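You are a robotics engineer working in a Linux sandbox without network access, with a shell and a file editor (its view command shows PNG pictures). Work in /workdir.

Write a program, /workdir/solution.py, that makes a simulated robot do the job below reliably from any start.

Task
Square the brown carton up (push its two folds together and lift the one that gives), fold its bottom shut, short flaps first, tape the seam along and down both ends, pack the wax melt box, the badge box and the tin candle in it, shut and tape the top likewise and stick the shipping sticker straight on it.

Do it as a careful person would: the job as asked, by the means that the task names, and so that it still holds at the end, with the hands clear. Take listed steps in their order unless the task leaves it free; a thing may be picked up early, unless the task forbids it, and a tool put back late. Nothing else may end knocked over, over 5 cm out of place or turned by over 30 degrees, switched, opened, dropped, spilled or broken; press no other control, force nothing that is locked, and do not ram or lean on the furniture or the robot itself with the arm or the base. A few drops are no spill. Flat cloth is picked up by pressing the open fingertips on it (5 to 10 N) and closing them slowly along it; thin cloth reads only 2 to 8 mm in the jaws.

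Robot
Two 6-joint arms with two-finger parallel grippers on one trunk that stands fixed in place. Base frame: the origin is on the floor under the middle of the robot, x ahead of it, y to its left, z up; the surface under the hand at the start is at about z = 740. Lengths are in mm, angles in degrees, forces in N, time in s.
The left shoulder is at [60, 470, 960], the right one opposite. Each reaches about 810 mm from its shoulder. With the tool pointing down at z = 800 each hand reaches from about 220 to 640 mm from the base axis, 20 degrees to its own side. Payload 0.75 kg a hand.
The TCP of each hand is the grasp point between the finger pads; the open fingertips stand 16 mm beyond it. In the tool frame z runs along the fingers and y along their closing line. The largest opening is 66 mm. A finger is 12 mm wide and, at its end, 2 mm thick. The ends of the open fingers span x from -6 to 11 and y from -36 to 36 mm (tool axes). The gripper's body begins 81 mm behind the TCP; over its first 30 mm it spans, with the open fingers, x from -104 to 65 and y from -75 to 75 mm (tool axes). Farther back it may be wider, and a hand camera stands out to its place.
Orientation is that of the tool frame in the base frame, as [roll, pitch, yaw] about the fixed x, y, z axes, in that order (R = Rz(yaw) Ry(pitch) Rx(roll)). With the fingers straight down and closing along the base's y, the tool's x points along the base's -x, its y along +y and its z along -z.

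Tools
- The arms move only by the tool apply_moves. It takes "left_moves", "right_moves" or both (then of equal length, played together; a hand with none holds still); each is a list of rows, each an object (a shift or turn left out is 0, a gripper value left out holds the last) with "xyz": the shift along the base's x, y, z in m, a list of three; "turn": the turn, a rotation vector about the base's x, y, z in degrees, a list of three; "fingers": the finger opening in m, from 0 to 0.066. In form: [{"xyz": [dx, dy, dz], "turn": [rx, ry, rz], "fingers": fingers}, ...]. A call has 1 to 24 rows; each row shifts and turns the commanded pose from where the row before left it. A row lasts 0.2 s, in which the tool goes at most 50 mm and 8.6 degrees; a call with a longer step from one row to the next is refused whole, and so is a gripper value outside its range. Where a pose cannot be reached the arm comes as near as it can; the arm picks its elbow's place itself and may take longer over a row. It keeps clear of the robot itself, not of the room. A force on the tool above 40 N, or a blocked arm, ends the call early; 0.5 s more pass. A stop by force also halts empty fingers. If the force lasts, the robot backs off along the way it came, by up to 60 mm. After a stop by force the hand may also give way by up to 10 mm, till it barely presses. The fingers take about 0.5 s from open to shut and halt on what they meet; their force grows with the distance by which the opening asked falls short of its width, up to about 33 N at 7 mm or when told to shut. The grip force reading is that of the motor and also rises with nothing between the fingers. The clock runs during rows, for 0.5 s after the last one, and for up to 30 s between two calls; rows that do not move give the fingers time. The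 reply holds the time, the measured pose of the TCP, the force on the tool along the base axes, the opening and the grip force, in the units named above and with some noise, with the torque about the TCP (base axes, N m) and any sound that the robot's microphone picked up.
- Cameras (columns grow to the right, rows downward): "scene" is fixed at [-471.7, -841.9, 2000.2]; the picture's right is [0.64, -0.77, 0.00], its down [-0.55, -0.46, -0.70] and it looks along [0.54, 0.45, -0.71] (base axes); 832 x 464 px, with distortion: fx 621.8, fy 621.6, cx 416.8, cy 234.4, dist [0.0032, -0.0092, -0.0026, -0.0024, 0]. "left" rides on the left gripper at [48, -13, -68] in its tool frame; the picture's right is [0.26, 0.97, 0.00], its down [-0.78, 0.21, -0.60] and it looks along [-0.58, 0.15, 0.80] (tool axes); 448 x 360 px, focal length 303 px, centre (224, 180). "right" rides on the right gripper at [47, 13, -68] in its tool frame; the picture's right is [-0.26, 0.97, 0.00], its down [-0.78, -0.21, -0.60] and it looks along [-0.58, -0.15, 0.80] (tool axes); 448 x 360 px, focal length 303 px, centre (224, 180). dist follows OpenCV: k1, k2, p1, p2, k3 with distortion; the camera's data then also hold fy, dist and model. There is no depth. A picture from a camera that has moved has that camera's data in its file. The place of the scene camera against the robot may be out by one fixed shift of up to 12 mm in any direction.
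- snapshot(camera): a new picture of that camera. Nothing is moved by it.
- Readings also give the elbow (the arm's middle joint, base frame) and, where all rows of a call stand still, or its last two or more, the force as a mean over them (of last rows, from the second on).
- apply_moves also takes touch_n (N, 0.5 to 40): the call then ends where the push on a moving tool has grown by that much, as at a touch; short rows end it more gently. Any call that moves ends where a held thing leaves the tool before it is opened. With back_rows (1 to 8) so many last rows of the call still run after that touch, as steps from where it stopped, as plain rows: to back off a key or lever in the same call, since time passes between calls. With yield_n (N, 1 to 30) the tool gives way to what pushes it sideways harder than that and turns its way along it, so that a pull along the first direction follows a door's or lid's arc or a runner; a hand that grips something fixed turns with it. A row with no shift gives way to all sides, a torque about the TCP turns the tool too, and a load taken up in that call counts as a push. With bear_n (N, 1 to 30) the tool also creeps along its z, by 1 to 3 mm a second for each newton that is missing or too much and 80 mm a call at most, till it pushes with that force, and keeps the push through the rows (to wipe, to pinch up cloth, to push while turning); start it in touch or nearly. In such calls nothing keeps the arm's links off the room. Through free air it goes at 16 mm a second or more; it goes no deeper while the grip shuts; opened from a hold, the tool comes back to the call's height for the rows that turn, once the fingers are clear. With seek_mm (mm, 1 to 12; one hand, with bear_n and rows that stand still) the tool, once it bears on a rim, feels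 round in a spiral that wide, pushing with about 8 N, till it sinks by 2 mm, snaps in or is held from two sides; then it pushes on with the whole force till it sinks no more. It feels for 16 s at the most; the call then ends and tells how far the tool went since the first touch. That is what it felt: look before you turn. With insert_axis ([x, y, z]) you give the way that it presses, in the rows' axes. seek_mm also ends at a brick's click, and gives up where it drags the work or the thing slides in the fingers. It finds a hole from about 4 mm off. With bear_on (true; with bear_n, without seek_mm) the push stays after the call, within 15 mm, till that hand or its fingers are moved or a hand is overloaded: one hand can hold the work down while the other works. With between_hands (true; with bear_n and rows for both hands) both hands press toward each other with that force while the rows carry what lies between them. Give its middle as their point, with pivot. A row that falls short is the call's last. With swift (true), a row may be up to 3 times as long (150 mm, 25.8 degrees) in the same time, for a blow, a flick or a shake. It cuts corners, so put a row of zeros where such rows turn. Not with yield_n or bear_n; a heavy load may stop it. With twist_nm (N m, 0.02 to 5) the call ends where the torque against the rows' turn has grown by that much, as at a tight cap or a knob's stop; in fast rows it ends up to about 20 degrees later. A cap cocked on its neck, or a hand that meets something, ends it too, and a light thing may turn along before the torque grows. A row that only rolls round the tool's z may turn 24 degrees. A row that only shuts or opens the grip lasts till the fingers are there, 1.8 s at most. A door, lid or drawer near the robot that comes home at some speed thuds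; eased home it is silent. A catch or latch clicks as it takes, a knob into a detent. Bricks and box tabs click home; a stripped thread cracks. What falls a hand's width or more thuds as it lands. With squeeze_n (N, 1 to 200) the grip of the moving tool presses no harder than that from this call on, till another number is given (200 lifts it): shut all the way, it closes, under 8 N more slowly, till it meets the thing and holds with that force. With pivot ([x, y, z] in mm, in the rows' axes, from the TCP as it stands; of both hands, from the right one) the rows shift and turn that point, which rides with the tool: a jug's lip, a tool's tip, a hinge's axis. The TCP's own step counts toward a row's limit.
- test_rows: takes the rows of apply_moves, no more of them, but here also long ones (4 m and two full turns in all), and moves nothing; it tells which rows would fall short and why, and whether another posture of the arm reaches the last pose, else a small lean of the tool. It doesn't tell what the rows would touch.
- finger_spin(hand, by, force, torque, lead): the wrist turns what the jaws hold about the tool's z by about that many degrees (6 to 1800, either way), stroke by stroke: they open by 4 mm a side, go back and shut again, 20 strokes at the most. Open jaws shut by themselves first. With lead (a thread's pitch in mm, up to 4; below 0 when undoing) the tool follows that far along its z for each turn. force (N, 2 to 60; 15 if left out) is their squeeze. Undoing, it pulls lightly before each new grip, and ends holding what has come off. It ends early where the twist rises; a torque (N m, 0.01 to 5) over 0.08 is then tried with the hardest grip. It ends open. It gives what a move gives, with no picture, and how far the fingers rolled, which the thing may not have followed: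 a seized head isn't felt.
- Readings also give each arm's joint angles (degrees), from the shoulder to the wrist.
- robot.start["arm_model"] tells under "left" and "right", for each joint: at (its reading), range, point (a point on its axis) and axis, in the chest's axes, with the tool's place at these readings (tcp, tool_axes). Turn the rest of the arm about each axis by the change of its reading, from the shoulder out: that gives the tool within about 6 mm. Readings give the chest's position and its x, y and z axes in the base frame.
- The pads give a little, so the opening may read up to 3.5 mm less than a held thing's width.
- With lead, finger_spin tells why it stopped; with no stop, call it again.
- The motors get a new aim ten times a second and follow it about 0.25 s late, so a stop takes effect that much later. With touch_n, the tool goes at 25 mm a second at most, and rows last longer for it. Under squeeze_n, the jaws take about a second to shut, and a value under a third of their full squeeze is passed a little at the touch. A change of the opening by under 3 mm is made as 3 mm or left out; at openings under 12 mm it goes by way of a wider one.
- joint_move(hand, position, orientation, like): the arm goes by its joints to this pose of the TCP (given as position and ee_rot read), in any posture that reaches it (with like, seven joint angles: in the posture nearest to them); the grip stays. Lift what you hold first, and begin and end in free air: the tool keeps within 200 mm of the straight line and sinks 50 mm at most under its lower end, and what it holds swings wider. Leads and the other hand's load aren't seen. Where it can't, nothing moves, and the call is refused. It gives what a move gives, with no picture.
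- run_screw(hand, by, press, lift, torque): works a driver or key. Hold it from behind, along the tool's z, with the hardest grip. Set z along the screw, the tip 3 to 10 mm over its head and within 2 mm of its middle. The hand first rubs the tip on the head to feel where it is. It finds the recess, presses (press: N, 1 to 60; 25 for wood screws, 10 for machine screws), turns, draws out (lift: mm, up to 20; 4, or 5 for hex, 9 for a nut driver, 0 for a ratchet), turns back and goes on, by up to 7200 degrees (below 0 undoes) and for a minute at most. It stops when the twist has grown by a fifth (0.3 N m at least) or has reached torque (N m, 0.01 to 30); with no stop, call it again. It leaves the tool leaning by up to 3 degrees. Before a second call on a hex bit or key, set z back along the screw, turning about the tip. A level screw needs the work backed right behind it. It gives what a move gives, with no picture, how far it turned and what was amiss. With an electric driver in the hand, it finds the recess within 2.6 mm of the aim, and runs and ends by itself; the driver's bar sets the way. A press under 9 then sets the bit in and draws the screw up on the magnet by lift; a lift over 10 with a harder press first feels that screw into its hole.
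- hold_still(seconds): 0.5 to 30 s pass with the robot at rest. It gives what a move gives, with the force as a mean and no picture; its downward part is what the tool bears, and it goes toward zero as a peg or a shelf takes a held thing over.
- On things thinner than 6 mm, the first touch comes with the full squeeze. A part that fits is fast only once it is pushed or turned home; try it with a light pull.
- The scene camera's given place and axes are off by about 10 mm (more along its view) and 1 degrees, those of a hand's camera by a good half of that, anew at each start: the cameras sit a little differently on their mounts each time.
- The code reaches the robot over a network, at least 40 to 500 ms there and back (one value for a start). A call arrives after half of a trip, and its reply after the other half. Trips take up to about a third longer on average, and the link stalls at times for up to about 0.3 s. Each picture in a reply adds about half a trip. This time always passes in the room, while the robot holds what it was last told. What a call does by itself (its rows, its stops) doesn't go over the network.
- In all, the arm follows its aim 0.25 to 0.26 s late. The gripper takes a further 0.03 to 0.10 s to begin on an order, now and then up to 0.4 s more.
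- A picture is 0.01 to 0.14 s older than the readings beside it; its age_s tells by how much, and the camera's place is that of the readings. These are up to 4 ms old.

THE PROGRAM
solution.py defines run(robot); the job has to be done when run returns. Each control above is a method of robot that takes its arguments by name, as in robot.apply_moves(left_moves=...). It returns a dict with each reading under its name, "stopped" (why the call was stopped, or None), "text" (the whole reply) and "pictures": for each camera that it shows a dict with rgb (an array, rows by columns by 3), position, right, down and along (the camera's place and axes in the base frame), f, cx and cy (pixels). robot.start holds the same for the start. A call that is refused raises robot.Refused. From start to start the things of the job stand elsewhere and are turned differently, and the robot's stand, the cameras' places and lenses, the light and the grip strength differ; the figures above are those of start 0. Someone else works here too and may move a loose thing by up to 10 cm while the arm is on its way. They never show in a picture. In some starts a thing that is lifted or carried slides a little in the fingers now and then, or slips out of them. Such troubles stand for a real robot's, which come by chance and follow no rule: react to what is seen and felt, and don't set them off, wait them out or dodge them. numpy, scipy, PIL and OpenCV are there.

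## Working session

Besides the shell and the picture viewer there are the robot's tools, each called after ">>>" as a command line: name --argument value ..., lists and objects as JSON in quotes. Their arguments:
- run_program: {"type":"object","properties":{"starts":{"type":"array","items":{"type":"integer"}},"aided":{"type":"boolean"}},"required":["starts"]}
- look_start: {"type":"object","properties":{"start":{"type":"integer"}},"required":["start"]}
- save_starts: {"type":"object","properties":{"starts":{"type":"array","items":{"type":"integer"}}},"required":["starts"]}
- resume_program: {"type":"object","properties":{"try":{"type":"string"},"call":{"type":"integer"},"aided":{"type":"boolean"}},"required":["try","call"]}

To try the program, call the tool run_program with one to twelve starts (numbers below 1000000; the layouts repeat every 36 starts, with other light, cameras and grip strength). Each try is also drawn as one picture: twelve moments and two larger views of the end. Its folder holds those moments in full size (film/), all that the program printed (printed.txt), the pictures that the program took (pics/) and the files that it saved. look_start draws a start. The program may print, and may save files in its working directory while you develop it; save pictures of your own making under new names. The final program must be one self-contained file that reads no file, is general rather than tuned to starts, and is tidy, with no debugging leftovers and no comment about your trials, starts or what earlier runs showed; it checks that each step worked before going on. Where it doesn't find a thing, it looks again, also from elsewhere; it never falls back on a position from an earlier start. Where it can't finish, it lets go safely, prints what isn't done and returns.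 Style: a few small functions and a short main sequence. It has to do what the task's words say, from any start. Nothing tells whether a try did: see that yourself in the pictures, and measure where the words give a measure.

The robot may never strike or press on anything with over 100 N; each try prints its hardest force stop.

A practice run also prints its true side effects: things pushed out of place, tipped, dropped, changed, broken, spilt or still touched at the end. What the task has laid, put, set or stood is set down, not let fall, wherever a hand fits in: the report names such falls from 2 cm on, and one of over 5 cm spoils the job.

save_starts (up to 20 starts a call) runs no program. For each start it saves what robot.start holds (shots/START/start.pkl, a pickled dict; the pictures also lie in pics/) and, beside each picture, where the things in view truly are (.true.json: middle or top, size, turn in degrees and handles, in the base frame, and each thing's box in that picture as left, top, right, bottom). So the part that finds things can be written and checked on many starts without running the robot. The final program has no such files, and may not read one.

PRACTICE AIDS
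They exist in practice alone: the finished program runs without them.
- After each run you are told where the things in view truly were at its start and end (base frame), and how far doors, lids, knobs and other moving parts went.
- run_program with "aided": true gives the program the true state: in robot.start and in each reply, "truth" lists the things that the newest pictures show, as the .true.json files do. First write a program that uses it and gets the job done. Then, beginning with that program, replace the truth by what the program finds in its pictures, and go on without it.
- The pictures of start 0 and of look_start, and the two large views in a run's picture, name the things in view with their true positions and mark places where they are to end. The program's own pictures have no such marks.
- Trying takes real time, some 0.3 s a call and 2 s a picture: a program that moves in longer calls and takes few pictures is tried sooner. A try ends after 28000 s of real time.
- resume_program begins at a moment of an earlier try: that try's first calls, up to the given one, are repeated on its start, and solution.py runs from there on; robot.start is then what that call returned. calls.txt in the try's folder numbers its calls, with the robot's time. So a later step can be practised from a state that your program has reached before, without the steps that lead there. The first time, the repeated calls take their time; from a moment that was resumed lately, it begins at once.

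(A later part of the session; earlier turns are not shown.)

```bash
cd /workdir; ls; wc -l src/*.py
```

```text
pics
runs
shots
solution.py
src
start0
tools
view
  158 src/p1_geometry.py
  294 src/p2_arms.py
  117 src/p3_vision.py
  257 src/p4_things.py
  155 src/p5_job.py
  126 src/p6_goods.py
  240 src/p7_carton.py
  240 src/p8_tape.py
  124 src/p8b_label.py
   56 src/p9_main.py
 1767 total
```

```bash
cd /workdir; cat src/p1_geometry.py src/p2_arms.py
```

```text
"""Erects, packs, tapes and labels the brown carton with two arms.

Lengths are in mm, angles in degrees and forces in N, all in the base frame.
"""
import itertools
from contextlib import suppress
from typing import NamedTuple

import cv2
import numpy as np
from scipy.ndimage import binary_fill_holes, map_coordinates
from scipy.optimize import least_squares
from scipy.sparse import coo_matrix
from scipy.sparse.csgraph import connected_components
from scipy.spatial import cKDTree
from scipy.spatial.transform import Rotation


class Trouble(Exception):
    """A step could not be done."""


# ---------------------------------------------------------------- geometry

def vec(*values):
    return np.array(values, float)


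X, Y, UP = np.eye(3)
ZERO = np.zeros(3)
TABLE = 740.0
norm = np.linalg.norm


def unit(v):
    return np.asarray(v, float) / norm(v)


def sind(angle):
    return np.sin(np.radians(angle))


def cosd(angle):
    return np.cos(np.radians(angle))


def wrap(angle, period=360):
    return (angle + period / 2) % period - period / 2


def heading(angle):
    return vec(cosd(angle), sind(angle), 0)


def slope(direction, angle):
    return direction * cosd(angle) + UP * sind(angle)


def bearing(v):
    return np.degrees(np.arctan2(v[1], v[0]))


def rotation(vector):
    return cv2.Rodrigues(np.radians(vector))[0]


def rotvec(R):
    return Rotation.from_matrix(R).as_rotvec(degrees=True)


def frame(z, x):
    """The axes with this z whose x is nearest to the given one."""
    z = unit(z)
    x = unit(x - z * (x @ z))
    return np.c_[x, np.cross(z, x), z]


def leaning(towards, angle):
    """The direction of downward fingers whose wrist leans towards one side."""
    return -towards * sind(angle) - UP * cosd(angle)


class Pose(NamedTuple):
    """A place and axes; for a hand, those of the point between its fingertips."""
    p: np.ndarray
    R: np.ndarray
    fingers: float = None
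    push: np.ndarray = ZERO

    def moved(self, shift):
        return self._replace(p=self.p + shift)

    def opened(self, fingers):
        return self._replace(fingers=fingers)

    def pushing(self, push):
        return self._replace(push=push)

    def carry(self, local):
        return Pose(self.p + self.R @ local.p, self.R @ local.R)

    def inverse(self):
        return Pose(-self.R.T @ self.p, self.R.T)

    def towards(self, other, part):
        R = rotation(part * rotvec(other.R @ self.R.T)) @ self.R
        return Pose(self.p + part * (other.p - self.p), R, other.fingers,
                    self.push + part * (other.push - self.push))

    def steps_to(self, other, shift, turn):
        need = max(norm(other.p - self.p) / shift, norm(rotvec(other.R @ self.R.T)) / turn,
                   norm(other.push - self.push) / 3)
        return max(1, int(np.ceil(need - 1e-6)))


def on_table(x, y, angle, height=0):
    return Pose(vec(x, y, TABLE + height), rotation(angle * UP))


def slab(corner, a, b, c):
    return corner + np.array(list(itertools.product((0, 1), repeat=3))) @ np.array([a, b, c])


def block(centre, size):
    return slab(centre - vec(*size) / 2, *np.diag(size))


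def drum(centre, radius, height):
    return np.array([centre + radius * heading(a) + z * UP for a in range(0, 360, 18) for z in (-height / 2, height / 2)])


def placed(pose, parts):
    return [pose.p + part @ pose.R.T for part in parts]


def cloud(slabs):
    """Points that fill the slabs."""
    points = []
    for corners in slabs:
        edges = corners[[4, 2, 1]] - corners[0]
        blends = np.meshgrid(*[np.linspace(0, 1, int(norm(edge) / 9) + 2) for edge in edges])
        points.append(corners[0] + np.reshape(blends, (3, -1)).T @ edges)
    return np.vstack(points)


def gap(obstacles, slabs):
    """How near the slabs come to the obstacles (a tree of points), up to 40 mm."""
    return min(obstacles.query(cloud(slabs), distance_upper_bound=40)[0].min(), 40)


def choose(options, score, enough):
    """The first option that scores enough, or else the best."""
    scored = []
    for option in options:
        scored.append((score(option), option))
        if scored[-1][0] >= enough:
            break
    return max(scored, key=lambda pair: pair[0])[1]

# ---------------------------------------------------------------- arms

LIMITS = vec([-175, 175], [-104, 70], [2, 178], [-175, 175], [-105, 126], [-175, 175])
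STIFFNESS = vec(72, 380, 300, 30, 115, 30)  # of the joints, N m per radian
UPPER_ARM, FOREARM, HAND, TIP = vec(60, 0, 300), 300, 216, 16
OPEN = 66
HAND_PARTS = [slab(vec(-8, 33 * side, 0), 16 * X, 3 * side * Y, vec(0, 24 * side, -68)) for side in (1, -1)] + [
    block(vec(0, 0, -112), (36, 150, 30)), block(vec(-82, 0, -122), (44, 42, 36)),
    block(vec(56, 0, -90), (18, 30, 16)), block(vec(0, 0, -170), (50, 60, 90))]
ROBOT_FRONT = block(vec(166, 0, 792), (20, 1200, 102))


class Arm:
    """One arm's kinematics, with its calibration and its joints' sag, play and give."""

    def __init__(self, name, side, home):
        self.name, self.side, self.home = name, side, home
        self.shoulder = vec(60, 470 * side, 960)
        self.offsets, self.shift = np.zeros(6), ZERO
        self.mount = self.finger_mask = None
        self.drop_load()

    def drop_load(self):
        self.tool, self.weight, self.centre = ZERO, 0, ZERO

    def forward(self, q):
        R = rotation(-self.side * q[0] * UP) @ rotation(q[1] * Y)
        p = self.shoulder + R @ UPPER_ARM
        R = R @ rotation(q[2] * Y)
        p = p + FOREARM * R[:, 2]
        R = R @ rotation(-self.side * q[3] * UP) @ rotation(q[4] * Y) @ rotation(-self.side * q[5] * UP)
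        return Pose(p + HAND * R[:, 2], R)

    def inverse(self, pose):
        """The joint angles of both wrist postures, or none beyond reach."""
        wrist = pose.p - HAND * pose.R[:, 2] - self.shoulder
        upper, kink = norm(UPPER_ARM), np.arctan2(UPPER_ARM[0], UPPER_ARM[2])
        cosine = (wrist @ wrist - upper ** 2 - FOREARM ** 2) / (2 * upper * FOREARM)
        if abs(cosine) > 1:
            return []
        bend = np.arccos(cosine)
        lift = (np.arctan2(norm(wrist[:2]), wrist[2])
                - np.arctan2(FOREARM * np.sin(bend), upper + FOREARM * cosine))
        swing, lift, bend = bearing(wrist), np.degrees(lift - kink), np.degrees(bend + kink)
        M = (rotation(swing * UP) @ rotation((lift + bend) * Y)).T @ pose.R
        first, last = bearing(M[:, 2]), bearing(M[2] * [-1, 1, 1])
        tilt = np.degrees(np.arccos(np.clip(M[2, 2], -1, 1)))
        signs = vec(-self.side, 1, 1, -self.side, 1, -self.side)
        return [wrap(signs * vec(swing, lift, bend, first + flip, sign * tilt, last + flip))
                for flip, sign in ((0, 1), (180, -1))]

    def true(self, q):
        return self.forward(q + self.offsets).moved(self.shift)

    def postures(self, pose):
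        return [q - self.offsets for q in self.inverse(pose.moved(-self.shift))]

    def nearest(self, options, q):
        if not options:
            raise Trouble(f"a place is out of the {self.name} arm's reach")
        return min((q + wrap(option - q) for option in options), key=lambda option: abs(option - q).sum())

    def follow(self, path, q):
        """The ease of a path (how far the joints stay from their ends and from straight), and its last joint angles."""
        ease = np.inf
        for a, b in zip(path[:1] + path, path):
            count = a.steps_to(b, 50, 12)
            for k in range(1, count + 1):
                options = self.postures(a.towards(b, k / count))
                if not options:
                    return -999, q
                q = self.nearest(options, q)
                ease = min(ease, (q - LIMITS[:, 0]).min(), (LIMITS[:, 1] - q).min(), abs(q[4]) - 8, q[2] - 25)
        return ease, q

    def way_home(self, pose, q):
        """The ease of the way home, the joint angles there, and the pose there: turned as it is, or more easily."""
        z = pose.R[:, 2]
        turns = (Rotation.align_vectors([aim], [z])[0].as_matrix() for aim in (z, -UP, z + .7 * X - .3 * UP))
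        ends = (Pose(self.home, turn @ pose.R, OPEN) for turn in turns)
        return choose(((*self.follow([pose, end], q), end) for end in ends), lambda way: way[0], 12)

    def best_posture(self, path):
        """The ease of the path, from home and back there, and the joint angles to begin it with."""
        options = [(-999, None)]
        for q in self.postures(path[0]):
            ease, last = self.follow(path, q)
            if ease >= 0:
                there, q, _ = self.way_home(path[0], q)
                ease = min(ease, there, self.way_home(path[-1], last)[0])
            options.append((ease, q))
        return max(options, key=lambda option: option[0])

    def easiest(self, paths):
        return choose(paths, lambda path: self.best_posture(path)[0], 10)

    def sag_and_play(self, q):
        pose = self.forward(q)
        reach = norm((pose.p - 116 * pose.R[:, 2] - self.shoulder)[:2]) / 1000
        return vec(0, 2.4 * reach, .4, 0, 0, 0), vec(.12, .33 + 1.05 * reach, .3, .2, .25, .12)

    def give(self, q, pose):
        """How far the joints give under the pose's push and the load's weight."""
        force = pose.push + self.weight * UP
        if not force.any():
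            return 0
        torque = np.cross(pose.R @ self.tool, pose.push) + np.cross(pose.R @ self.centre, self.weight * UP)
        here = self.forward(q)
        nudged = [self.forward(q + .01 * joint) for joint in np.eye(6)]
        work = vec(*[force @ (n.p - here.p) + torque @ np.radians(rotvec(n.R @ here.R.T)) for n in nudged])
        return np.degrees(work / 1000 / np.radians(.01) / STIFFNESS)

    def read(self, reply):
        R = Rotation.from_euler("xyz", reply[self.name + "_ee_rot"], degrees=True).as_matrix()
        tips = Pose(reply[self.name + "_position"] + TIP * R[:, 2], R)
        rough = np.delete(reply[self.name + "_joint angles"], 2)
        self.q = self.nearest(self.inverse(tips), rough) if rough[2] > 25 and abs(rough[4]) > 8 else rough
        self.pose = self.true(self.q)
        self.force = vec(*reply[self.name + "_contact_force"])
        self.torque = vec(*reply[self.name + "_ft_torque"])
        self.opening = reply[self.name + "_opening"]

    def settle(self, sent=None):
        """Takes the present pose as the goal, after a stop or a move by the joints."""
        self.goal, self.wanted, self.turned_at = self.pose, self.q, self.q
        self.way, self.travel, self.bias = np.zeros((3, 6))
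        self.sent = sent or self.forward(self.q - self.sag_and_play(self.q)[0])

    def command(self, pose):
        """What must be sent for the hand to come to rest at the pose, with its push."""
        q = self.wanted = self.nearest(self.postures(pose), self.wanted)
        change = q - self.turned_at
        moves = abs(change) > .1
        self.travel = np.where(moves, self.travel * (np.sign(change) == self.way) + abs(change), self.travel)
        self.way = np.where(moves, np.sign(change), self.way)
        self.turned_at = np.where(moves, q, self.turned_at)
        sag, play = self.sag_and_play(q)
        return self.forward(q - sag - self.bias + play * self.way + self.give(q, pose))

    def rows_to(self, target, count, fingers):
        tcp = [pose.p - TIP * pose.R[:, 2] for pose in (self.sent, target)]
        row = {"xyz": list((tcp[1] - tcp[0]) / count / 1000), "turn": list(rotvec(target.R @ self.sent.R.T) / count)}
        if fingers is not None:
            row["fingers"] = fingers / 1000
        self.sent = target
        return [row] * count

    def learn(self):
        """Corrects for what is left of the error after a move through free air."""
        error = self.q - self.wanted
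        if abs(error).max() < 1.5:
            self.bias = np.clip(self.bias + .7 * error * (self.travel > .8), -.8, .8)

    @property
    def lag(self):
        return self.goal.p - self.pose.p


class Rig:
    """The robot: moves its arms along paths of poses and takes pictures."""

    def __init__(self, robot):
        self.robot, self.heard = robot, ""
        self.left = Arm("left", 1, vec(340, 220, 1030))
        self.right = Arm("right", -1, vec(360, -400, 1030))
        self.arms = (self.left, self.right)
        self.scene_error, self.table_tones = np.zeros(6), {}
        self.take(robot.start)
        for arm in self.arms:
            arm.settle()
            picture = robot.start["pictures"][arm.name]
            arm.given_mount = arm.mount = arm.forward(arm.q).inverse().carry(camera_pose(picture))

    def take(self, reply):
        for arm in self.arms:
            arm.read(reply)
        self.heard += " ".join(line for line in reply["text"].split("\n") if line.startswith("heard"))

    def move(self, paths, step=40, turn=7, free=False, **options):
        """Plays equally long paths for one or both arms; it is trouble if they end early."""
        rows = {arm: [] for arm in paths}
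        if not all(arm.postures(pose) for arm, path in paths.items() for pose in path):
            raise Trouble("a place is out of reach")
        for poses in zip(*paths.values()):
            count = max(arm.goal.steps_to(pose, step, turn) for arm, pose in zip(paths, poses))
            for k in range(1, count + 1):
                targets = [arm.command(arm.goal.towards(pose, k / count)) for arm, pose in zip(paths, poses)]
                split = max(arm.sent.steps_to(target, 46, 8.3) for arm, target in zip(paths, targets))
                for arm, pose, target in zip(paths, poses, targets):
                    rows[arm] += arm.rows_to(target, split, pose.fingers)
            for arm, pose in zip(paths, poses):
                arm.goal = pose.opened(None)
        for first in range(0, max(map(len, rows.values())), 24):
            batch = {arm.name + "_moves": rows[arm][first:first + 24] for arm in rows}
            reply = self.robot.apply_moves(**batch, **options)
            self.take(reply)
            stop = reply["stopped"] or ("out of reach" if "out of reach" in reply["text"] else None)
            if stop:
                for arm in self.arms if "measured one" in reply["text"] else paths:
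                    arm.settle()
                raise Trouble(f"a move was stopped: {stop}")
        if free:
            for arm in paths:
                arm.learn()

    def go(self, arm, *path, **options):
        self.move({arm: path}, **options)

    def grip(self, arm, fingers, **options):
        self.go(arm, *[arm.goal.opened(fingers)] * 5, **options)

    def take_hold(self, arm, width, squeeze=200):
        self.grip(arm, 0, squeeze_n=squeeze)
        self.check_hold(arm, width)

    def check_hold(self, arm, width):
        if not width - 5 < arm.opening < max(width + 4, 13):
            raise Trouble(f"the {arm.name} hand has no proper hold")

    def wait(self, seconds):
        self.take(self.robot.hold_still(seconds=seconds))

    def jump(self, arm, q):
        """Goes by the joints, which is safe only high above the table; if need be with the wrist raised."""
        raised = [np.r_[0, -20, 100, arm.q[3:] + part * (q - arm.q)[3:]] for part in (0, .33, .67, 1)]
        for stops in ([q], raised + [q]):
            try:
                for stop in stops:
                    sent = arm.forward(stop - arm.sag_and_play(stop)[0])
                    angles = Rotation.from_matrix(sent.R).as_euler("xyz", degrees=True)
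                    self.take(self.robot.joint_move(hand=arm.name, position=list(sent.p - TIP * sent.R[:, 2]),
                                                    orientation=list(angles), like=list(np.insert(stop, 2, 0))))
                    arm.settle(sent)
                return
            except self.robot.Refused:
                continue
        raise Trouble(f"the {arm.name} arm finds no way to its next posture")

    def enter(self, paths):
        """Takes the hands to the first poses of their paths, in postures that can follow them."""
        for arm, path in paths.items():
            ease, q = arm.best_posture(path)
            if ease < 0:
                raise Trouble(f"the {arm.name} arm cannot follow its path")
            self.jump(arm, q)
        self.move({arm: path[:1] for arm, path in paths.items()}, free=True)

    def leave(self, *arms):
        self.move({arm: [arm.way_home(arm.goal, arm.q)[2]] * 3 for arm in arms})

    def strive(self, arm, *path, **options):
        """Goes on along the path whatever stops it on the way."""
        for pose in path:
            try:
                self.go(arm, pose, **options)
            except Trouble:
                arm.settle()

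    def retrace(self, arm, path):
        """Goes back along the path to its first pose, to put down what the hand holds."""
        reached = np.argmin([norm(pose.p - arm.goal.p) for pose in path])
        self.strive(arm, *[pose.opened(None) for pose in path[reached::-1]], step=20, turn=5)

    def back_off(self, *arms):
        """Lets go and takes the hands home from wherever they are."""
        for arm in arms:
            arm.drop_load()
            if norm(arm.pose.p - arm.home) > 150:
                here = arm.pose.opened(min(arm.opening + 28, OPEN))
                back = here.moved(-60 * here.R[:, 2])
                self.strive(arm, here, here, back, back.moved(40 * UP), step=20)
            self.strive(arm, *[arm.way_home(arm.pose, arm.q)[2]] * 2, step=25)

    def touch_table(self, arms):
        """Lowers the hands until each stalls under a growing force; gives their heights then."""
        seen, heights = {arm: [] for arm in arms}, {}
        for _ in range(25):
            self.move({arm: [arm.goal.moved(-UP)] for arm in arms if arm not in heights})
            for arm in set(arms) - set(heights):
                seen[arm].append((arm.pose.p[2], arm.force[2]))
                z, force = np.transpose(seen[arm])
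                rise = force[-1] - np.median(force[:-2]) if len(z) > 2 else 0
                if rise > 14 or rise > 5.5 and z[-3] - z[-1] < .6:
                    heights[arm] = z[-1]
            if len(heights) == len(arms):
                return heights
        raise Trouble("the table is not where it should be")

    def view(self, arm=None):
        """A new picture from that arm's camera, or else from the scene camera."""
        name = arm.name if arm else "scene"
        return View(self, arm, self.robot.snapshot(camera=name)["pictures"][name])
```

```bash
cd /workdir; cat src/p3_vision.py src/p4_things.py
```

```text
# ---------------------------------------------------------------- cameras

def camera_pose(picture):
    return Pose(vec(*picture["position"]), frame(vec(*picture["along"]), vec(*picture["right"])))


def nudge(pose, error):
    return pose.carry(Pose(error[:3], rotation(error[3:])))


class View:
    """A picture with the calibrated place of its camera."""

    def __init__(self, rig, arm, picture):
        self.rig, self.arm, self.q = rig, arm, arm.q if arm else None
        self.rgb, self.given = picture["rgb"], camera_pose(picture)
        self.focal = vec(picture["f"], picture.get("fy", picture["f"]))
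        self.middle = vec(picture["cx"], picture["cy"]) - .5
        self.distortion = vec(*picture.get("dist", [0] * 5))
        self.layers = None
        self.place()

    def place(self):
        arm = self.arm
        self.camera = arm.true(self.q).carry(arm.mount) if arm else nudge(self.given, self.rig.scene_error)

    def project(self, points):
        local = (points - self.camera.p) @ self.camera.R
        x, y = np.moveaxis(local[..., :2] / np.maximum(local[..., 2:], 1), -1, 0)
        k1, k2, p1, p2, k3 = self.distortion
        r = np.minimum(x * x + y * y, 1.5)
        bent = [x * k + 2 * p1 * x * y + p2 * (r + 2 * x * x), y * k + 2 * p2 * x * y + p1 * (r + 2 * y * y)]
        return self.middle + self.focal * np.stack(bent, -1)

    def local_rays(self, pixels):
        flat = cv2.undistortPoints(((pixels - self.middle) / self.focal).reshape(-1, 1, 2), np.eye(3), self.distortion)
        rays = np.c_[flat[:, 0], np.ones(len(flat))]
        return rays / norm(rays, axis=1)[:, None]


def features(view):
    grey = cv2.cvtColor(view.rgb, cv2.COLOR_RGB2GRAY)
    bright = cv2.blur(grey, (15, 15)) > .45 * np.percentile(grey, 85)
    finder = cv2.SIFT_create(1200, contrastThreshold=.02, enable_precise_upscale=True)
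    keys, codes = finder.detectAndCompute(grey, np.uint8(bright))
    return np.array([key.pt for key in keys]).reshape(-1, 2), codes


def track_features(views):
    """Spots seen in three or more views (in two, if there are few): for each sighting its view, its spot and its ray."""
    found = [features(view) for view in views]
    first = np.cumsum([0] + [len(pixels) for pixels, _ in found])
    links = []
    for (i, (a, codes_a)), (j, (b, codes_b)) in itertools.combinations(enumerate(found), 2):
        if min(len(a), len(b)) < 12:
            continue
        pairs = np.array([(m.queryIdx, m.trainIdx) for m, n in cv2.BFMatcher().knnMatch(codes_a, codes_b, 2)
                          if m.distance < .75 * n.distance and norm(a[m.queryIdx] - b[m.trainIdx]) > 3])
        if len(pairs) >= 12:
            agree = cv2.findHomography(a[pairs[:, 0]], b[pairs[:, 1]], cv2.RANSAC, 2)[1].ravel() > 0
            if agree.sum() >= 12:
                links += list(pairs[agree] + first[[i, j]])
    if not links:
        raise Trouble("the views have nothing in common")
    graph = coo_matrix((np.ones(len(links)), np.array(links).T), shape=(first[-1], first[-1]))
    spot = connected_components(graph, directed=False)[1]
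    seen_in = np.repeat(np.arange(len(views)), np.diff(first))
    rays = np.vstack([view.local_rays(pixels) for view, (pixels, _) in zip(views, found) if len(pixels)])
    keep = np.bincount(spot)[spot] >= (3 if len(views) > 9 else 2)
    return seen_in[keep], np.unique(spot[keep], return_inverse=True)[1], rays[keep]


def triangulate(origins, rays, spot, weights):
    across = (np.eye(3) - rays[:, :, None] * rays[:, None]) * weights[:, None, None]
    left, right = np.zeros((spot.max() + 1, 3, 3)), np.zeros((spot.max() + 1, 3, 1))
    np.add.at(left, spot, across)
    np.add.at(right, spot, across @ origins[:, :, None])
    return np.linalg.solve(left + 1e-9 * np.eye(3), right)[..., 0]


ARM_DOUBT = vec(1, .4, .4, 3, 2, 2, 8, 8, 8, 4, 4, 4, .5, .5, .5)  # joints, shoulder, camera mount
SCENE_DOUBT = vec(12, 12, 20, 1, 1, 1)


def calibrate(rig, views):
    """Finds the joint offsets and camera mounts that make all views agree; gives the spots seen."""
    seen_in, spot, local = track_features(views)
    doubt = np.r_[ARM_DOUBT, ARM_DOUBT, SCENE_DOUBT]
    weights = np.ones(len(spot))

    def misses(errors):
        for arm, error in zip(rig.arms, errors[:30].reshape(2, 15)):
            arm.offsets, arm.shift, arm.mount = error[:6], error[6:9], nudge(arm.given_mount, error[9:])
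        rig.scene_error = errors[30:]
        for view in views:
            view.place()
        origins = np.array([view.camera.p for view in views])[seen_in]
        axes = np.array([view.camera.R for view in views])[seen_in]
        spots = triangulate(origins, np.einsum("nij,nj->ni", axes, local), spot, weights)
        sight = np.einsum("nji,nj->ni", axes, spots[spot] - origins)
        return 300 * (sight / norm(sight, axis=1)[:, None] - local)[:, :2], spots

    def cost(errors):
        pixels = misses(errors)[0] * np.sqrt(weights)[:, None]
        at_work = [arm.true(q).p - arm.forward(q).p for arm in rig.arms for q in [vec(45, 25, 90, 0, 65, 45)]]
        return np.r_[pixels.ravel(), errors / doubt, np.ravel(at_work) / 2]

    errors = np.zeros(len(doubt))
    for tolerance in (6, 3, 1.5, 1, .7, .7, None):
        errors = least_squares(cost, errors, x_scale=doubt, max_nfev=4).x
        pixels, spots = misses(errors)
        if tolerance:
            weights = 1 / (1 + (norm(pixels, axis=1) / tolerance) ** 2) ** 2
    return spots[np.bincount(spot, weights) > 1]


# ---------------------------------------------------------------- finding things

COLOURS = {  # log(red / green) and log(green / blue), against those of the table
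    "table": (0, 0), "white": (-.05, -.12), "wall": (-.2, -.08), "card": (.17, .23), "tape": (.38, .6),
    "red": (.95, .06), "yellow": (.18, .85), "pink": (.55, -.3), "rose": (.25, -.2), "teal": (-.55, -.14)}
TABLE_GRID = np.stack(np.meshgrid(np.arange(170., 700, 4), np.arange(-850., 460, 4), [TABLE], indexing="ij"), -1)[:, :, 0]


def tones(view):
    """For each pixel its two colour ratios and its brightness."""
    r, g, b = np.moveaxis(np.log(cv2.GaussianBlur(view.rgb.astype("f4"), (0, 0), .6) + 4), -1, 0)
    return np.dstack([r - g, g - b, np.maximum(np.maximum(r, g), b)])


def sample(image, pixels, outside=0):
    return map_coordinates(image, [pixels[..., 1], pixels[..., 0]], order=1, cval=outside)


def table_tone(views):
    seen = np.vstack([np.stack([sample(layer, view.project(TABLE_GRID[::4, ::4])).ravel()
                                for layer in np.moveaxis(tones(view), -1, 0)], -1) for view in views])
    seen = seen[(seen[:, 2] > 0) & (abs(seen[:, 0] - .04) < .12) & (abs(seen[:, 1] - .11) < .12)]
    return np.median(seen[seen[:, 2] > np.percentile(seen[:, 2], 90) - .25], axis=0)


def paint(view):
    """How far each pixel belongs to each colour; 'dark' is the robot, or the feeder."""
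    if view.layers is None:
        tone = tones(view) - view.rig.table_tones[view.arm]
        far = np.stack([norm(tone[..., :2] - colour, axis=-1) for colour in COLOURS.values()])
        share = np.exp((far.min(0) - far) / .06).astype("f4")
        view.layers = dict(zip(COLOURS, share / share.sum(0)))
        grey = view.layers["table"] + view.layers["white"] + view.layers["wall"]
        dark = np.clip((-.5 - .7 * (1 - grey) - tone[..., 2]) / .35, 0, 1).astype("f4")
        view.layers = {name: layer * (1 - dark) for name, layer in view.layers.items()}
        view.layers.update(dark=dark, light=tone[..., 2], warmth=tone[..., 0] + tone[..., 1])
    return view.layers


def masks(view, colours):
    """Where the colours show, with the print on them filled in, and where the robot hides the view."""
    layers = paint(view)
    shown = sum(layers[name] for name in colours)
    hidden = np.float32(cv2.blur(layers["dark"], (3, 3)) > .45)
    if colours == ("dark",):
        return shown, 0 * hidden
    if colours == ("white",):
        shown = np.clip((shown + layers["wall"] - .25) / .35, 0, 1)
        return np.maximum(shown, binary_fill_holes(shown > .5)), view.arm.finger_mask if view.arm else hidden
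    print_on_it = binary_fill_holes(shown > .5) & (layers["dark"] + layers["card"] < .5) * (colours[0] != "card")
    return np.maximum(shown, print_on_it), hidden


def outline(view, parts):
    """Marks along the parts' outer contour (as blends of two corners, with normals), and the area inside it."""
    height, width = view.rgb.shape[:2]
    inside, marks, first = np.zeros((height, width), np.uint8), [], 0
    for part in parts:
        corners = view.project(part)
        hull = cv2.convexHull(corners.astype("f4"), returnPoints=False)[:, 0]
        cv2.fillConvexPoly(inside, np.int32(np.clip(corners[hull], -3000, 3000) * 16), 1, shift=4)
        for a, b in zip(hull, np.roll(hull, -1)):
            edge = corners[b] - corners[a]
            count = int(min(norm(edge) / 5 + .7, 60))
            marks += [(first + a, first + b, (k + .5) / count, *unit([edge[1], -edge[0]])) for k in range(count)]
        first += len(part)
    marks = np.reshape(marks, (-1, 5))
    beyond = mark_pixels(view, parts, marks) + 2.5 * marks[:, 3:]
    return marks[sample(inside, beyond, 1) == 0], inside


def mark_pixels(view, parts, marks):
    corners, blend = np.vstack(parts), marks[:, 2:3]
    return view.project(corners[marks[:, 0].astype(int)] * (1 - blend) + corners[marks[:, 1].astype(int)] * blend)


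def find_edges(view, parts, shown, hidden, reach):
    """Searches across the contour for the colour's edge: the marks that found it, where, and how many could."""
    marks, inside = outline(view, parts)
    start, normals = mark_pixels(view, parts, marks), marks[:, 3:]
    reach = max(2, round(reach * view.focal[0] / norm(parts[0].mean(0) - view.camera.p)))
    steps = np.arange(-reach - 2, reach + 2.1, .5)
    line = start[:, None] + steps[:, None] * normals[:, None]
    value, blocked = sample(shown, line), sample(hidden, line, 1) > .3
    blocked = blocked[:, :-8] | blocked[:, 4:-4] | blocked[:, 8:]
    drop = (value[:, :-8] - value[:, 8:] + value[:, 2:-6] - value[:, 6:-2]) * ~blocked
    best = np.argmax(drop * (1 - .3 * abs(steps[4:-4]) / reach), axis=1)
    near = drop ** 2 * (drop > 0) * (abs(np.arange(drop.shape[1]) - best[:, None]) <= 3)
    edge = start + normals * (near @ steps[4:-4] / (near.sum(1) + 1e-9))[:, None]
    found = drop[np.arange(len(drop)), best] > .8
    area = (inside > 0) & (hidden < .3)
    return marks[found], edge[found], ((~blocked[:, 2 * reach]).sum(), found.sum(), area.sum(), shown[area].sum())


def fit(shape, guess, doubt, views, colours, reaches=(20, 12, 7, 4, 2.5)):
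    """The numbers that lay shape(numbers) on the colours' outline in all views, and how well it lies (0 to 1)."""
    layers = [masks(view, colours) for view in views]
    guess, doubt, errors = vec(*guess), vec(*doubt), np.zeros(len(guess))

    def misses(errors):
        parts = shape(guess + errors * doubt)
        off = np.concatenate([((mark_pixels(view, parts, marks) - edges) * marks[:, 3:]).sum(1)
                              for view, (marks, edges, _) in zip(views, found)])
        scale = max(.7, reach / 5)
        return np.r_[np.sign(off) * scale * np.sqrt(np.log1p((off / scale) ** 2)), errors]

    for reach in reaches:
        parts = shape(guess + errors * doubt)
        found = [find_edges(view, parts, *pair, reach) for view, pair in zip(views, layers)]
        errors = least_squares(misses, errors, max_nfev=8).x
    could, did, area, filled = np.sum([counts for _, _, counts in found], axis=0)
    return guess + errors * doubt, did / (could + 10) * np.sqrt(filled / (area + 1))


def best_fit(shape, guesses, doubt, views, colours):
    rough = [fit(shape, guess, doubt, views, colours, (30, 20, 12, 5)) for guess in guesses]
    return fit(shape, max(rough, key=lambda result: result[1])[0], doubt, views, colours, (7, 4, 2.5))


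def spot(views, colours, height, size):
    """The place over the table where most views show the colours; a sticker must also have dark around it."""
    def score(colours):
        votes, counts = 0, .5
        for view in views:
            shown, hidden = masks(view, colours)
            pixels = view.project(TABLE_GRID + height * UP)
            open_view = sample(hidden, pixels, 1) < .3
            votes, counts = votes + open_view * sample(shown, pixels), counts + open_view
        return cv2.GaussianBlur(np.float32(votes / counts) ** 2, (0, 0), size / 12, borderType=cv2.BORDER_CONSTANT)

    total = score(colours) * (score(("dark",)) if colours == ("white",) else 1)
    return TABLE_GRID[np.unravel_index(np.argmax(total), total.shape)]


class Thing:
    """A rigid thing on the table, with the parts that show its colours on either face and those that take up room."""

    def __init__(self, name, colours, size, period=180, faces=None, solids=None):
        self.name, self.colours, self.size, self.period = name, colours, vec(*size), period
        self.solids = solids or [block(ZERO, size)]
        self.faces = faces or {0: self.solids}
        self.pose = None

    def lying(self, x, y, angle, roll=0):
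        return on_table(x, y, angle, self.size[2] / 2).carry(Pose(ZERO, rotation(roll * X)))

    def locate(self, views):
        """Fits the thing where it was last seen and, if that is doubtful, anywhere; tells whether it was found."""
        def fit_from(guesses):
            return best_fit(lambda n: placed(self.lying(*n, roll), parts), guesses, (30, 30, 30), views, self.colours)

        for roll, parts in self.faces.items():
            found = fit_from([(*self.pose.p[:2], bearing(self.pose.R[:, 0]))]) if self.pose else (None, 0)
            if found[1] < .6:
                mark = parts[0] @ rotation(roll * X).T
                centre = spot(views, self.colours, self.size[2] / 2 + mark[:, 2].max() - 5, self.size[1])
                angles = np.arange(self.period // 30) * 30 - self.period / 2
                guesses = [(*(centre - rotation(a * UP) @ mark.mean(0))[:2], a) for a in angles]
                found = max(found, fit_from(guesses), key=lambda result: result[1])
            if found[1] > .35:
                self.pose = self.lying(*found[0], roll)
                return True
        return False


BOARD = 3.5
HALF_LENGTH, HALF_WIDTH = 106.75, 76.75  # from the carton's middle to its flaps' hinges
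LONG_HINGE, SHORT_HINGE, FLAP = 51, 47, 75


class Carton(NamedTuple):
    """The carton's state. Its flap angles are those of the upper end, counted inwards from upright."""
    x: float
    y: float
    angle: float
    skew: float = 90
    right: float = 0
    far: float = 0
    left: float = 0
    near: float = 0
    stance: str = "lying"  # then "inverted", then "upright"

    @property
    def u(self):
        """Along the seam, towards the 'far' short flap."""
        return heading(self.angle)

    @property
    def w(self):
        """Across the seam, towards the 'left' long flap."""
        return heading(self.angle + 90)

    @property
    def pose(self):
        lying = self.stance == "lying"
        height = {"lying": 75 * sind(self.skew) + BOARD, "inverted": LONG_HINGE + FLAP,
                  "upright": LONG_HINGE + BOARD / 2}[self.stance]
        return Pose(vec(self.x, self.y, TABLE + height), rotation(self.angle * UP) @ rotation(90 * lying * X))

    def at(self, along, across, height):
        """A point given from the middle of the shut top, or of the table under the lying carton."""
        level = TABLE if self.stance == "lying" else self.pose.p[2] + LONG_HINGE + BOARD / 2
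        return vec(self.x, self.y, level + height) + along * self.u + across * self.w

    def parts(self):
        slant = 75 * heading(self.skew)
        corners = [-105 * X - slant, 105 * X - slant, 105 * X + slant, -105 * X + slant]
        parts = []
        for k, upper in enumerate((self.right, self.far, self.left, self.near)):
            a, side = corners[k], corners[(k + 1) % 4] - corners[k]
            along, hinge = unit(side), (LONG_HINGE, SHORT_HINGE)[k % 2]
            out = np.cross(along, UP)
            parts.append(slab(a - hinge * UP, side, 2 * hinge * UP, BOARD * out))
            for end, fold in ((UP, upper), (-UP, 90 * (self.stance == "upright"))):
                face = out * cosd(fold) + end * sind(fold)
                root = a + 3 * along + hinge * end + BOARD / 2 * (out - face)
                parts.append(slab(root, side - 6 * along, FLAP * (end * cosd(fold) - out * sind(fold)), BOARD * face))
        return placed(self.pose, parts)

    def put(self, place):
        return self._replace(x=place[0], y=place[1], angle=place[2])

    def squared(self, skew=88):
        """The lying carton with its floor where it is and another skew."""
        x, y, _ = self.at(75 * (cosd(skew) - cosd(self.skew)), 0, 0)
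        return self._replace(x=x, y=y, skew=skew)

    def is_at(self, place, distance=10, turn=5):
        return np.hypot(self.x - place[0], self.y - place[1]) < distance and abs(wrap(self.angle - place[2])) < turn


def fit_carton(views, guesses):
    """The state that lies best on the pictures, starting from each guess, and how well it lies."""
    def refine(carton, reaches):
        free = [carton.stance != "lying" and fold < (80, 60)[k % 2] for k, fold in enumerate(carton[4:8])]
        doubt = (25, 25, 15, 2 if carton.skew < 8 else 15, *np.where(free, 20, .01))
        numbers, quality = fit(lambda n: Carton(*n, carton.stance).parts(), carton[:8], doubt, views,
                               ("card", "tape"), reaches)
        return Carton(*numbers, carton.stance), quality

    fits = [refine(refine(guess, (30, 20, 12))[0], (7, 4, 2.5)) for guess in guesses]
    return max(fits, key=lambda result: result[1] + .04 * (result is fits[0]))


def find_flat_carton(views):
    """Its outline gives its place; the slots between the upper layer's flaps tell which fold is which."""
    x, y, _ = spot(views, ("card",), 5, 250)
    carton, quality = fit_carton(views, [Carton(x, y, angle, 2) for angle in range(-180, 0, 30)])

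    def slot_light(candidate):
        across = np.r_[-115:-55:6, 60:120:6]
        lines = np.array([[candidate.at(along, b, 9) for b in across] for along in range(-36, -23)])
        return sum((lambda light: light.min() - np.median(light))(sample(paint(view)["light"], view.project(lines)).mean(1))
                   for view in views)

    return min(carton, carton._replace(angle=wrap(carton.angle + 180)), key=slot_light), quality
```

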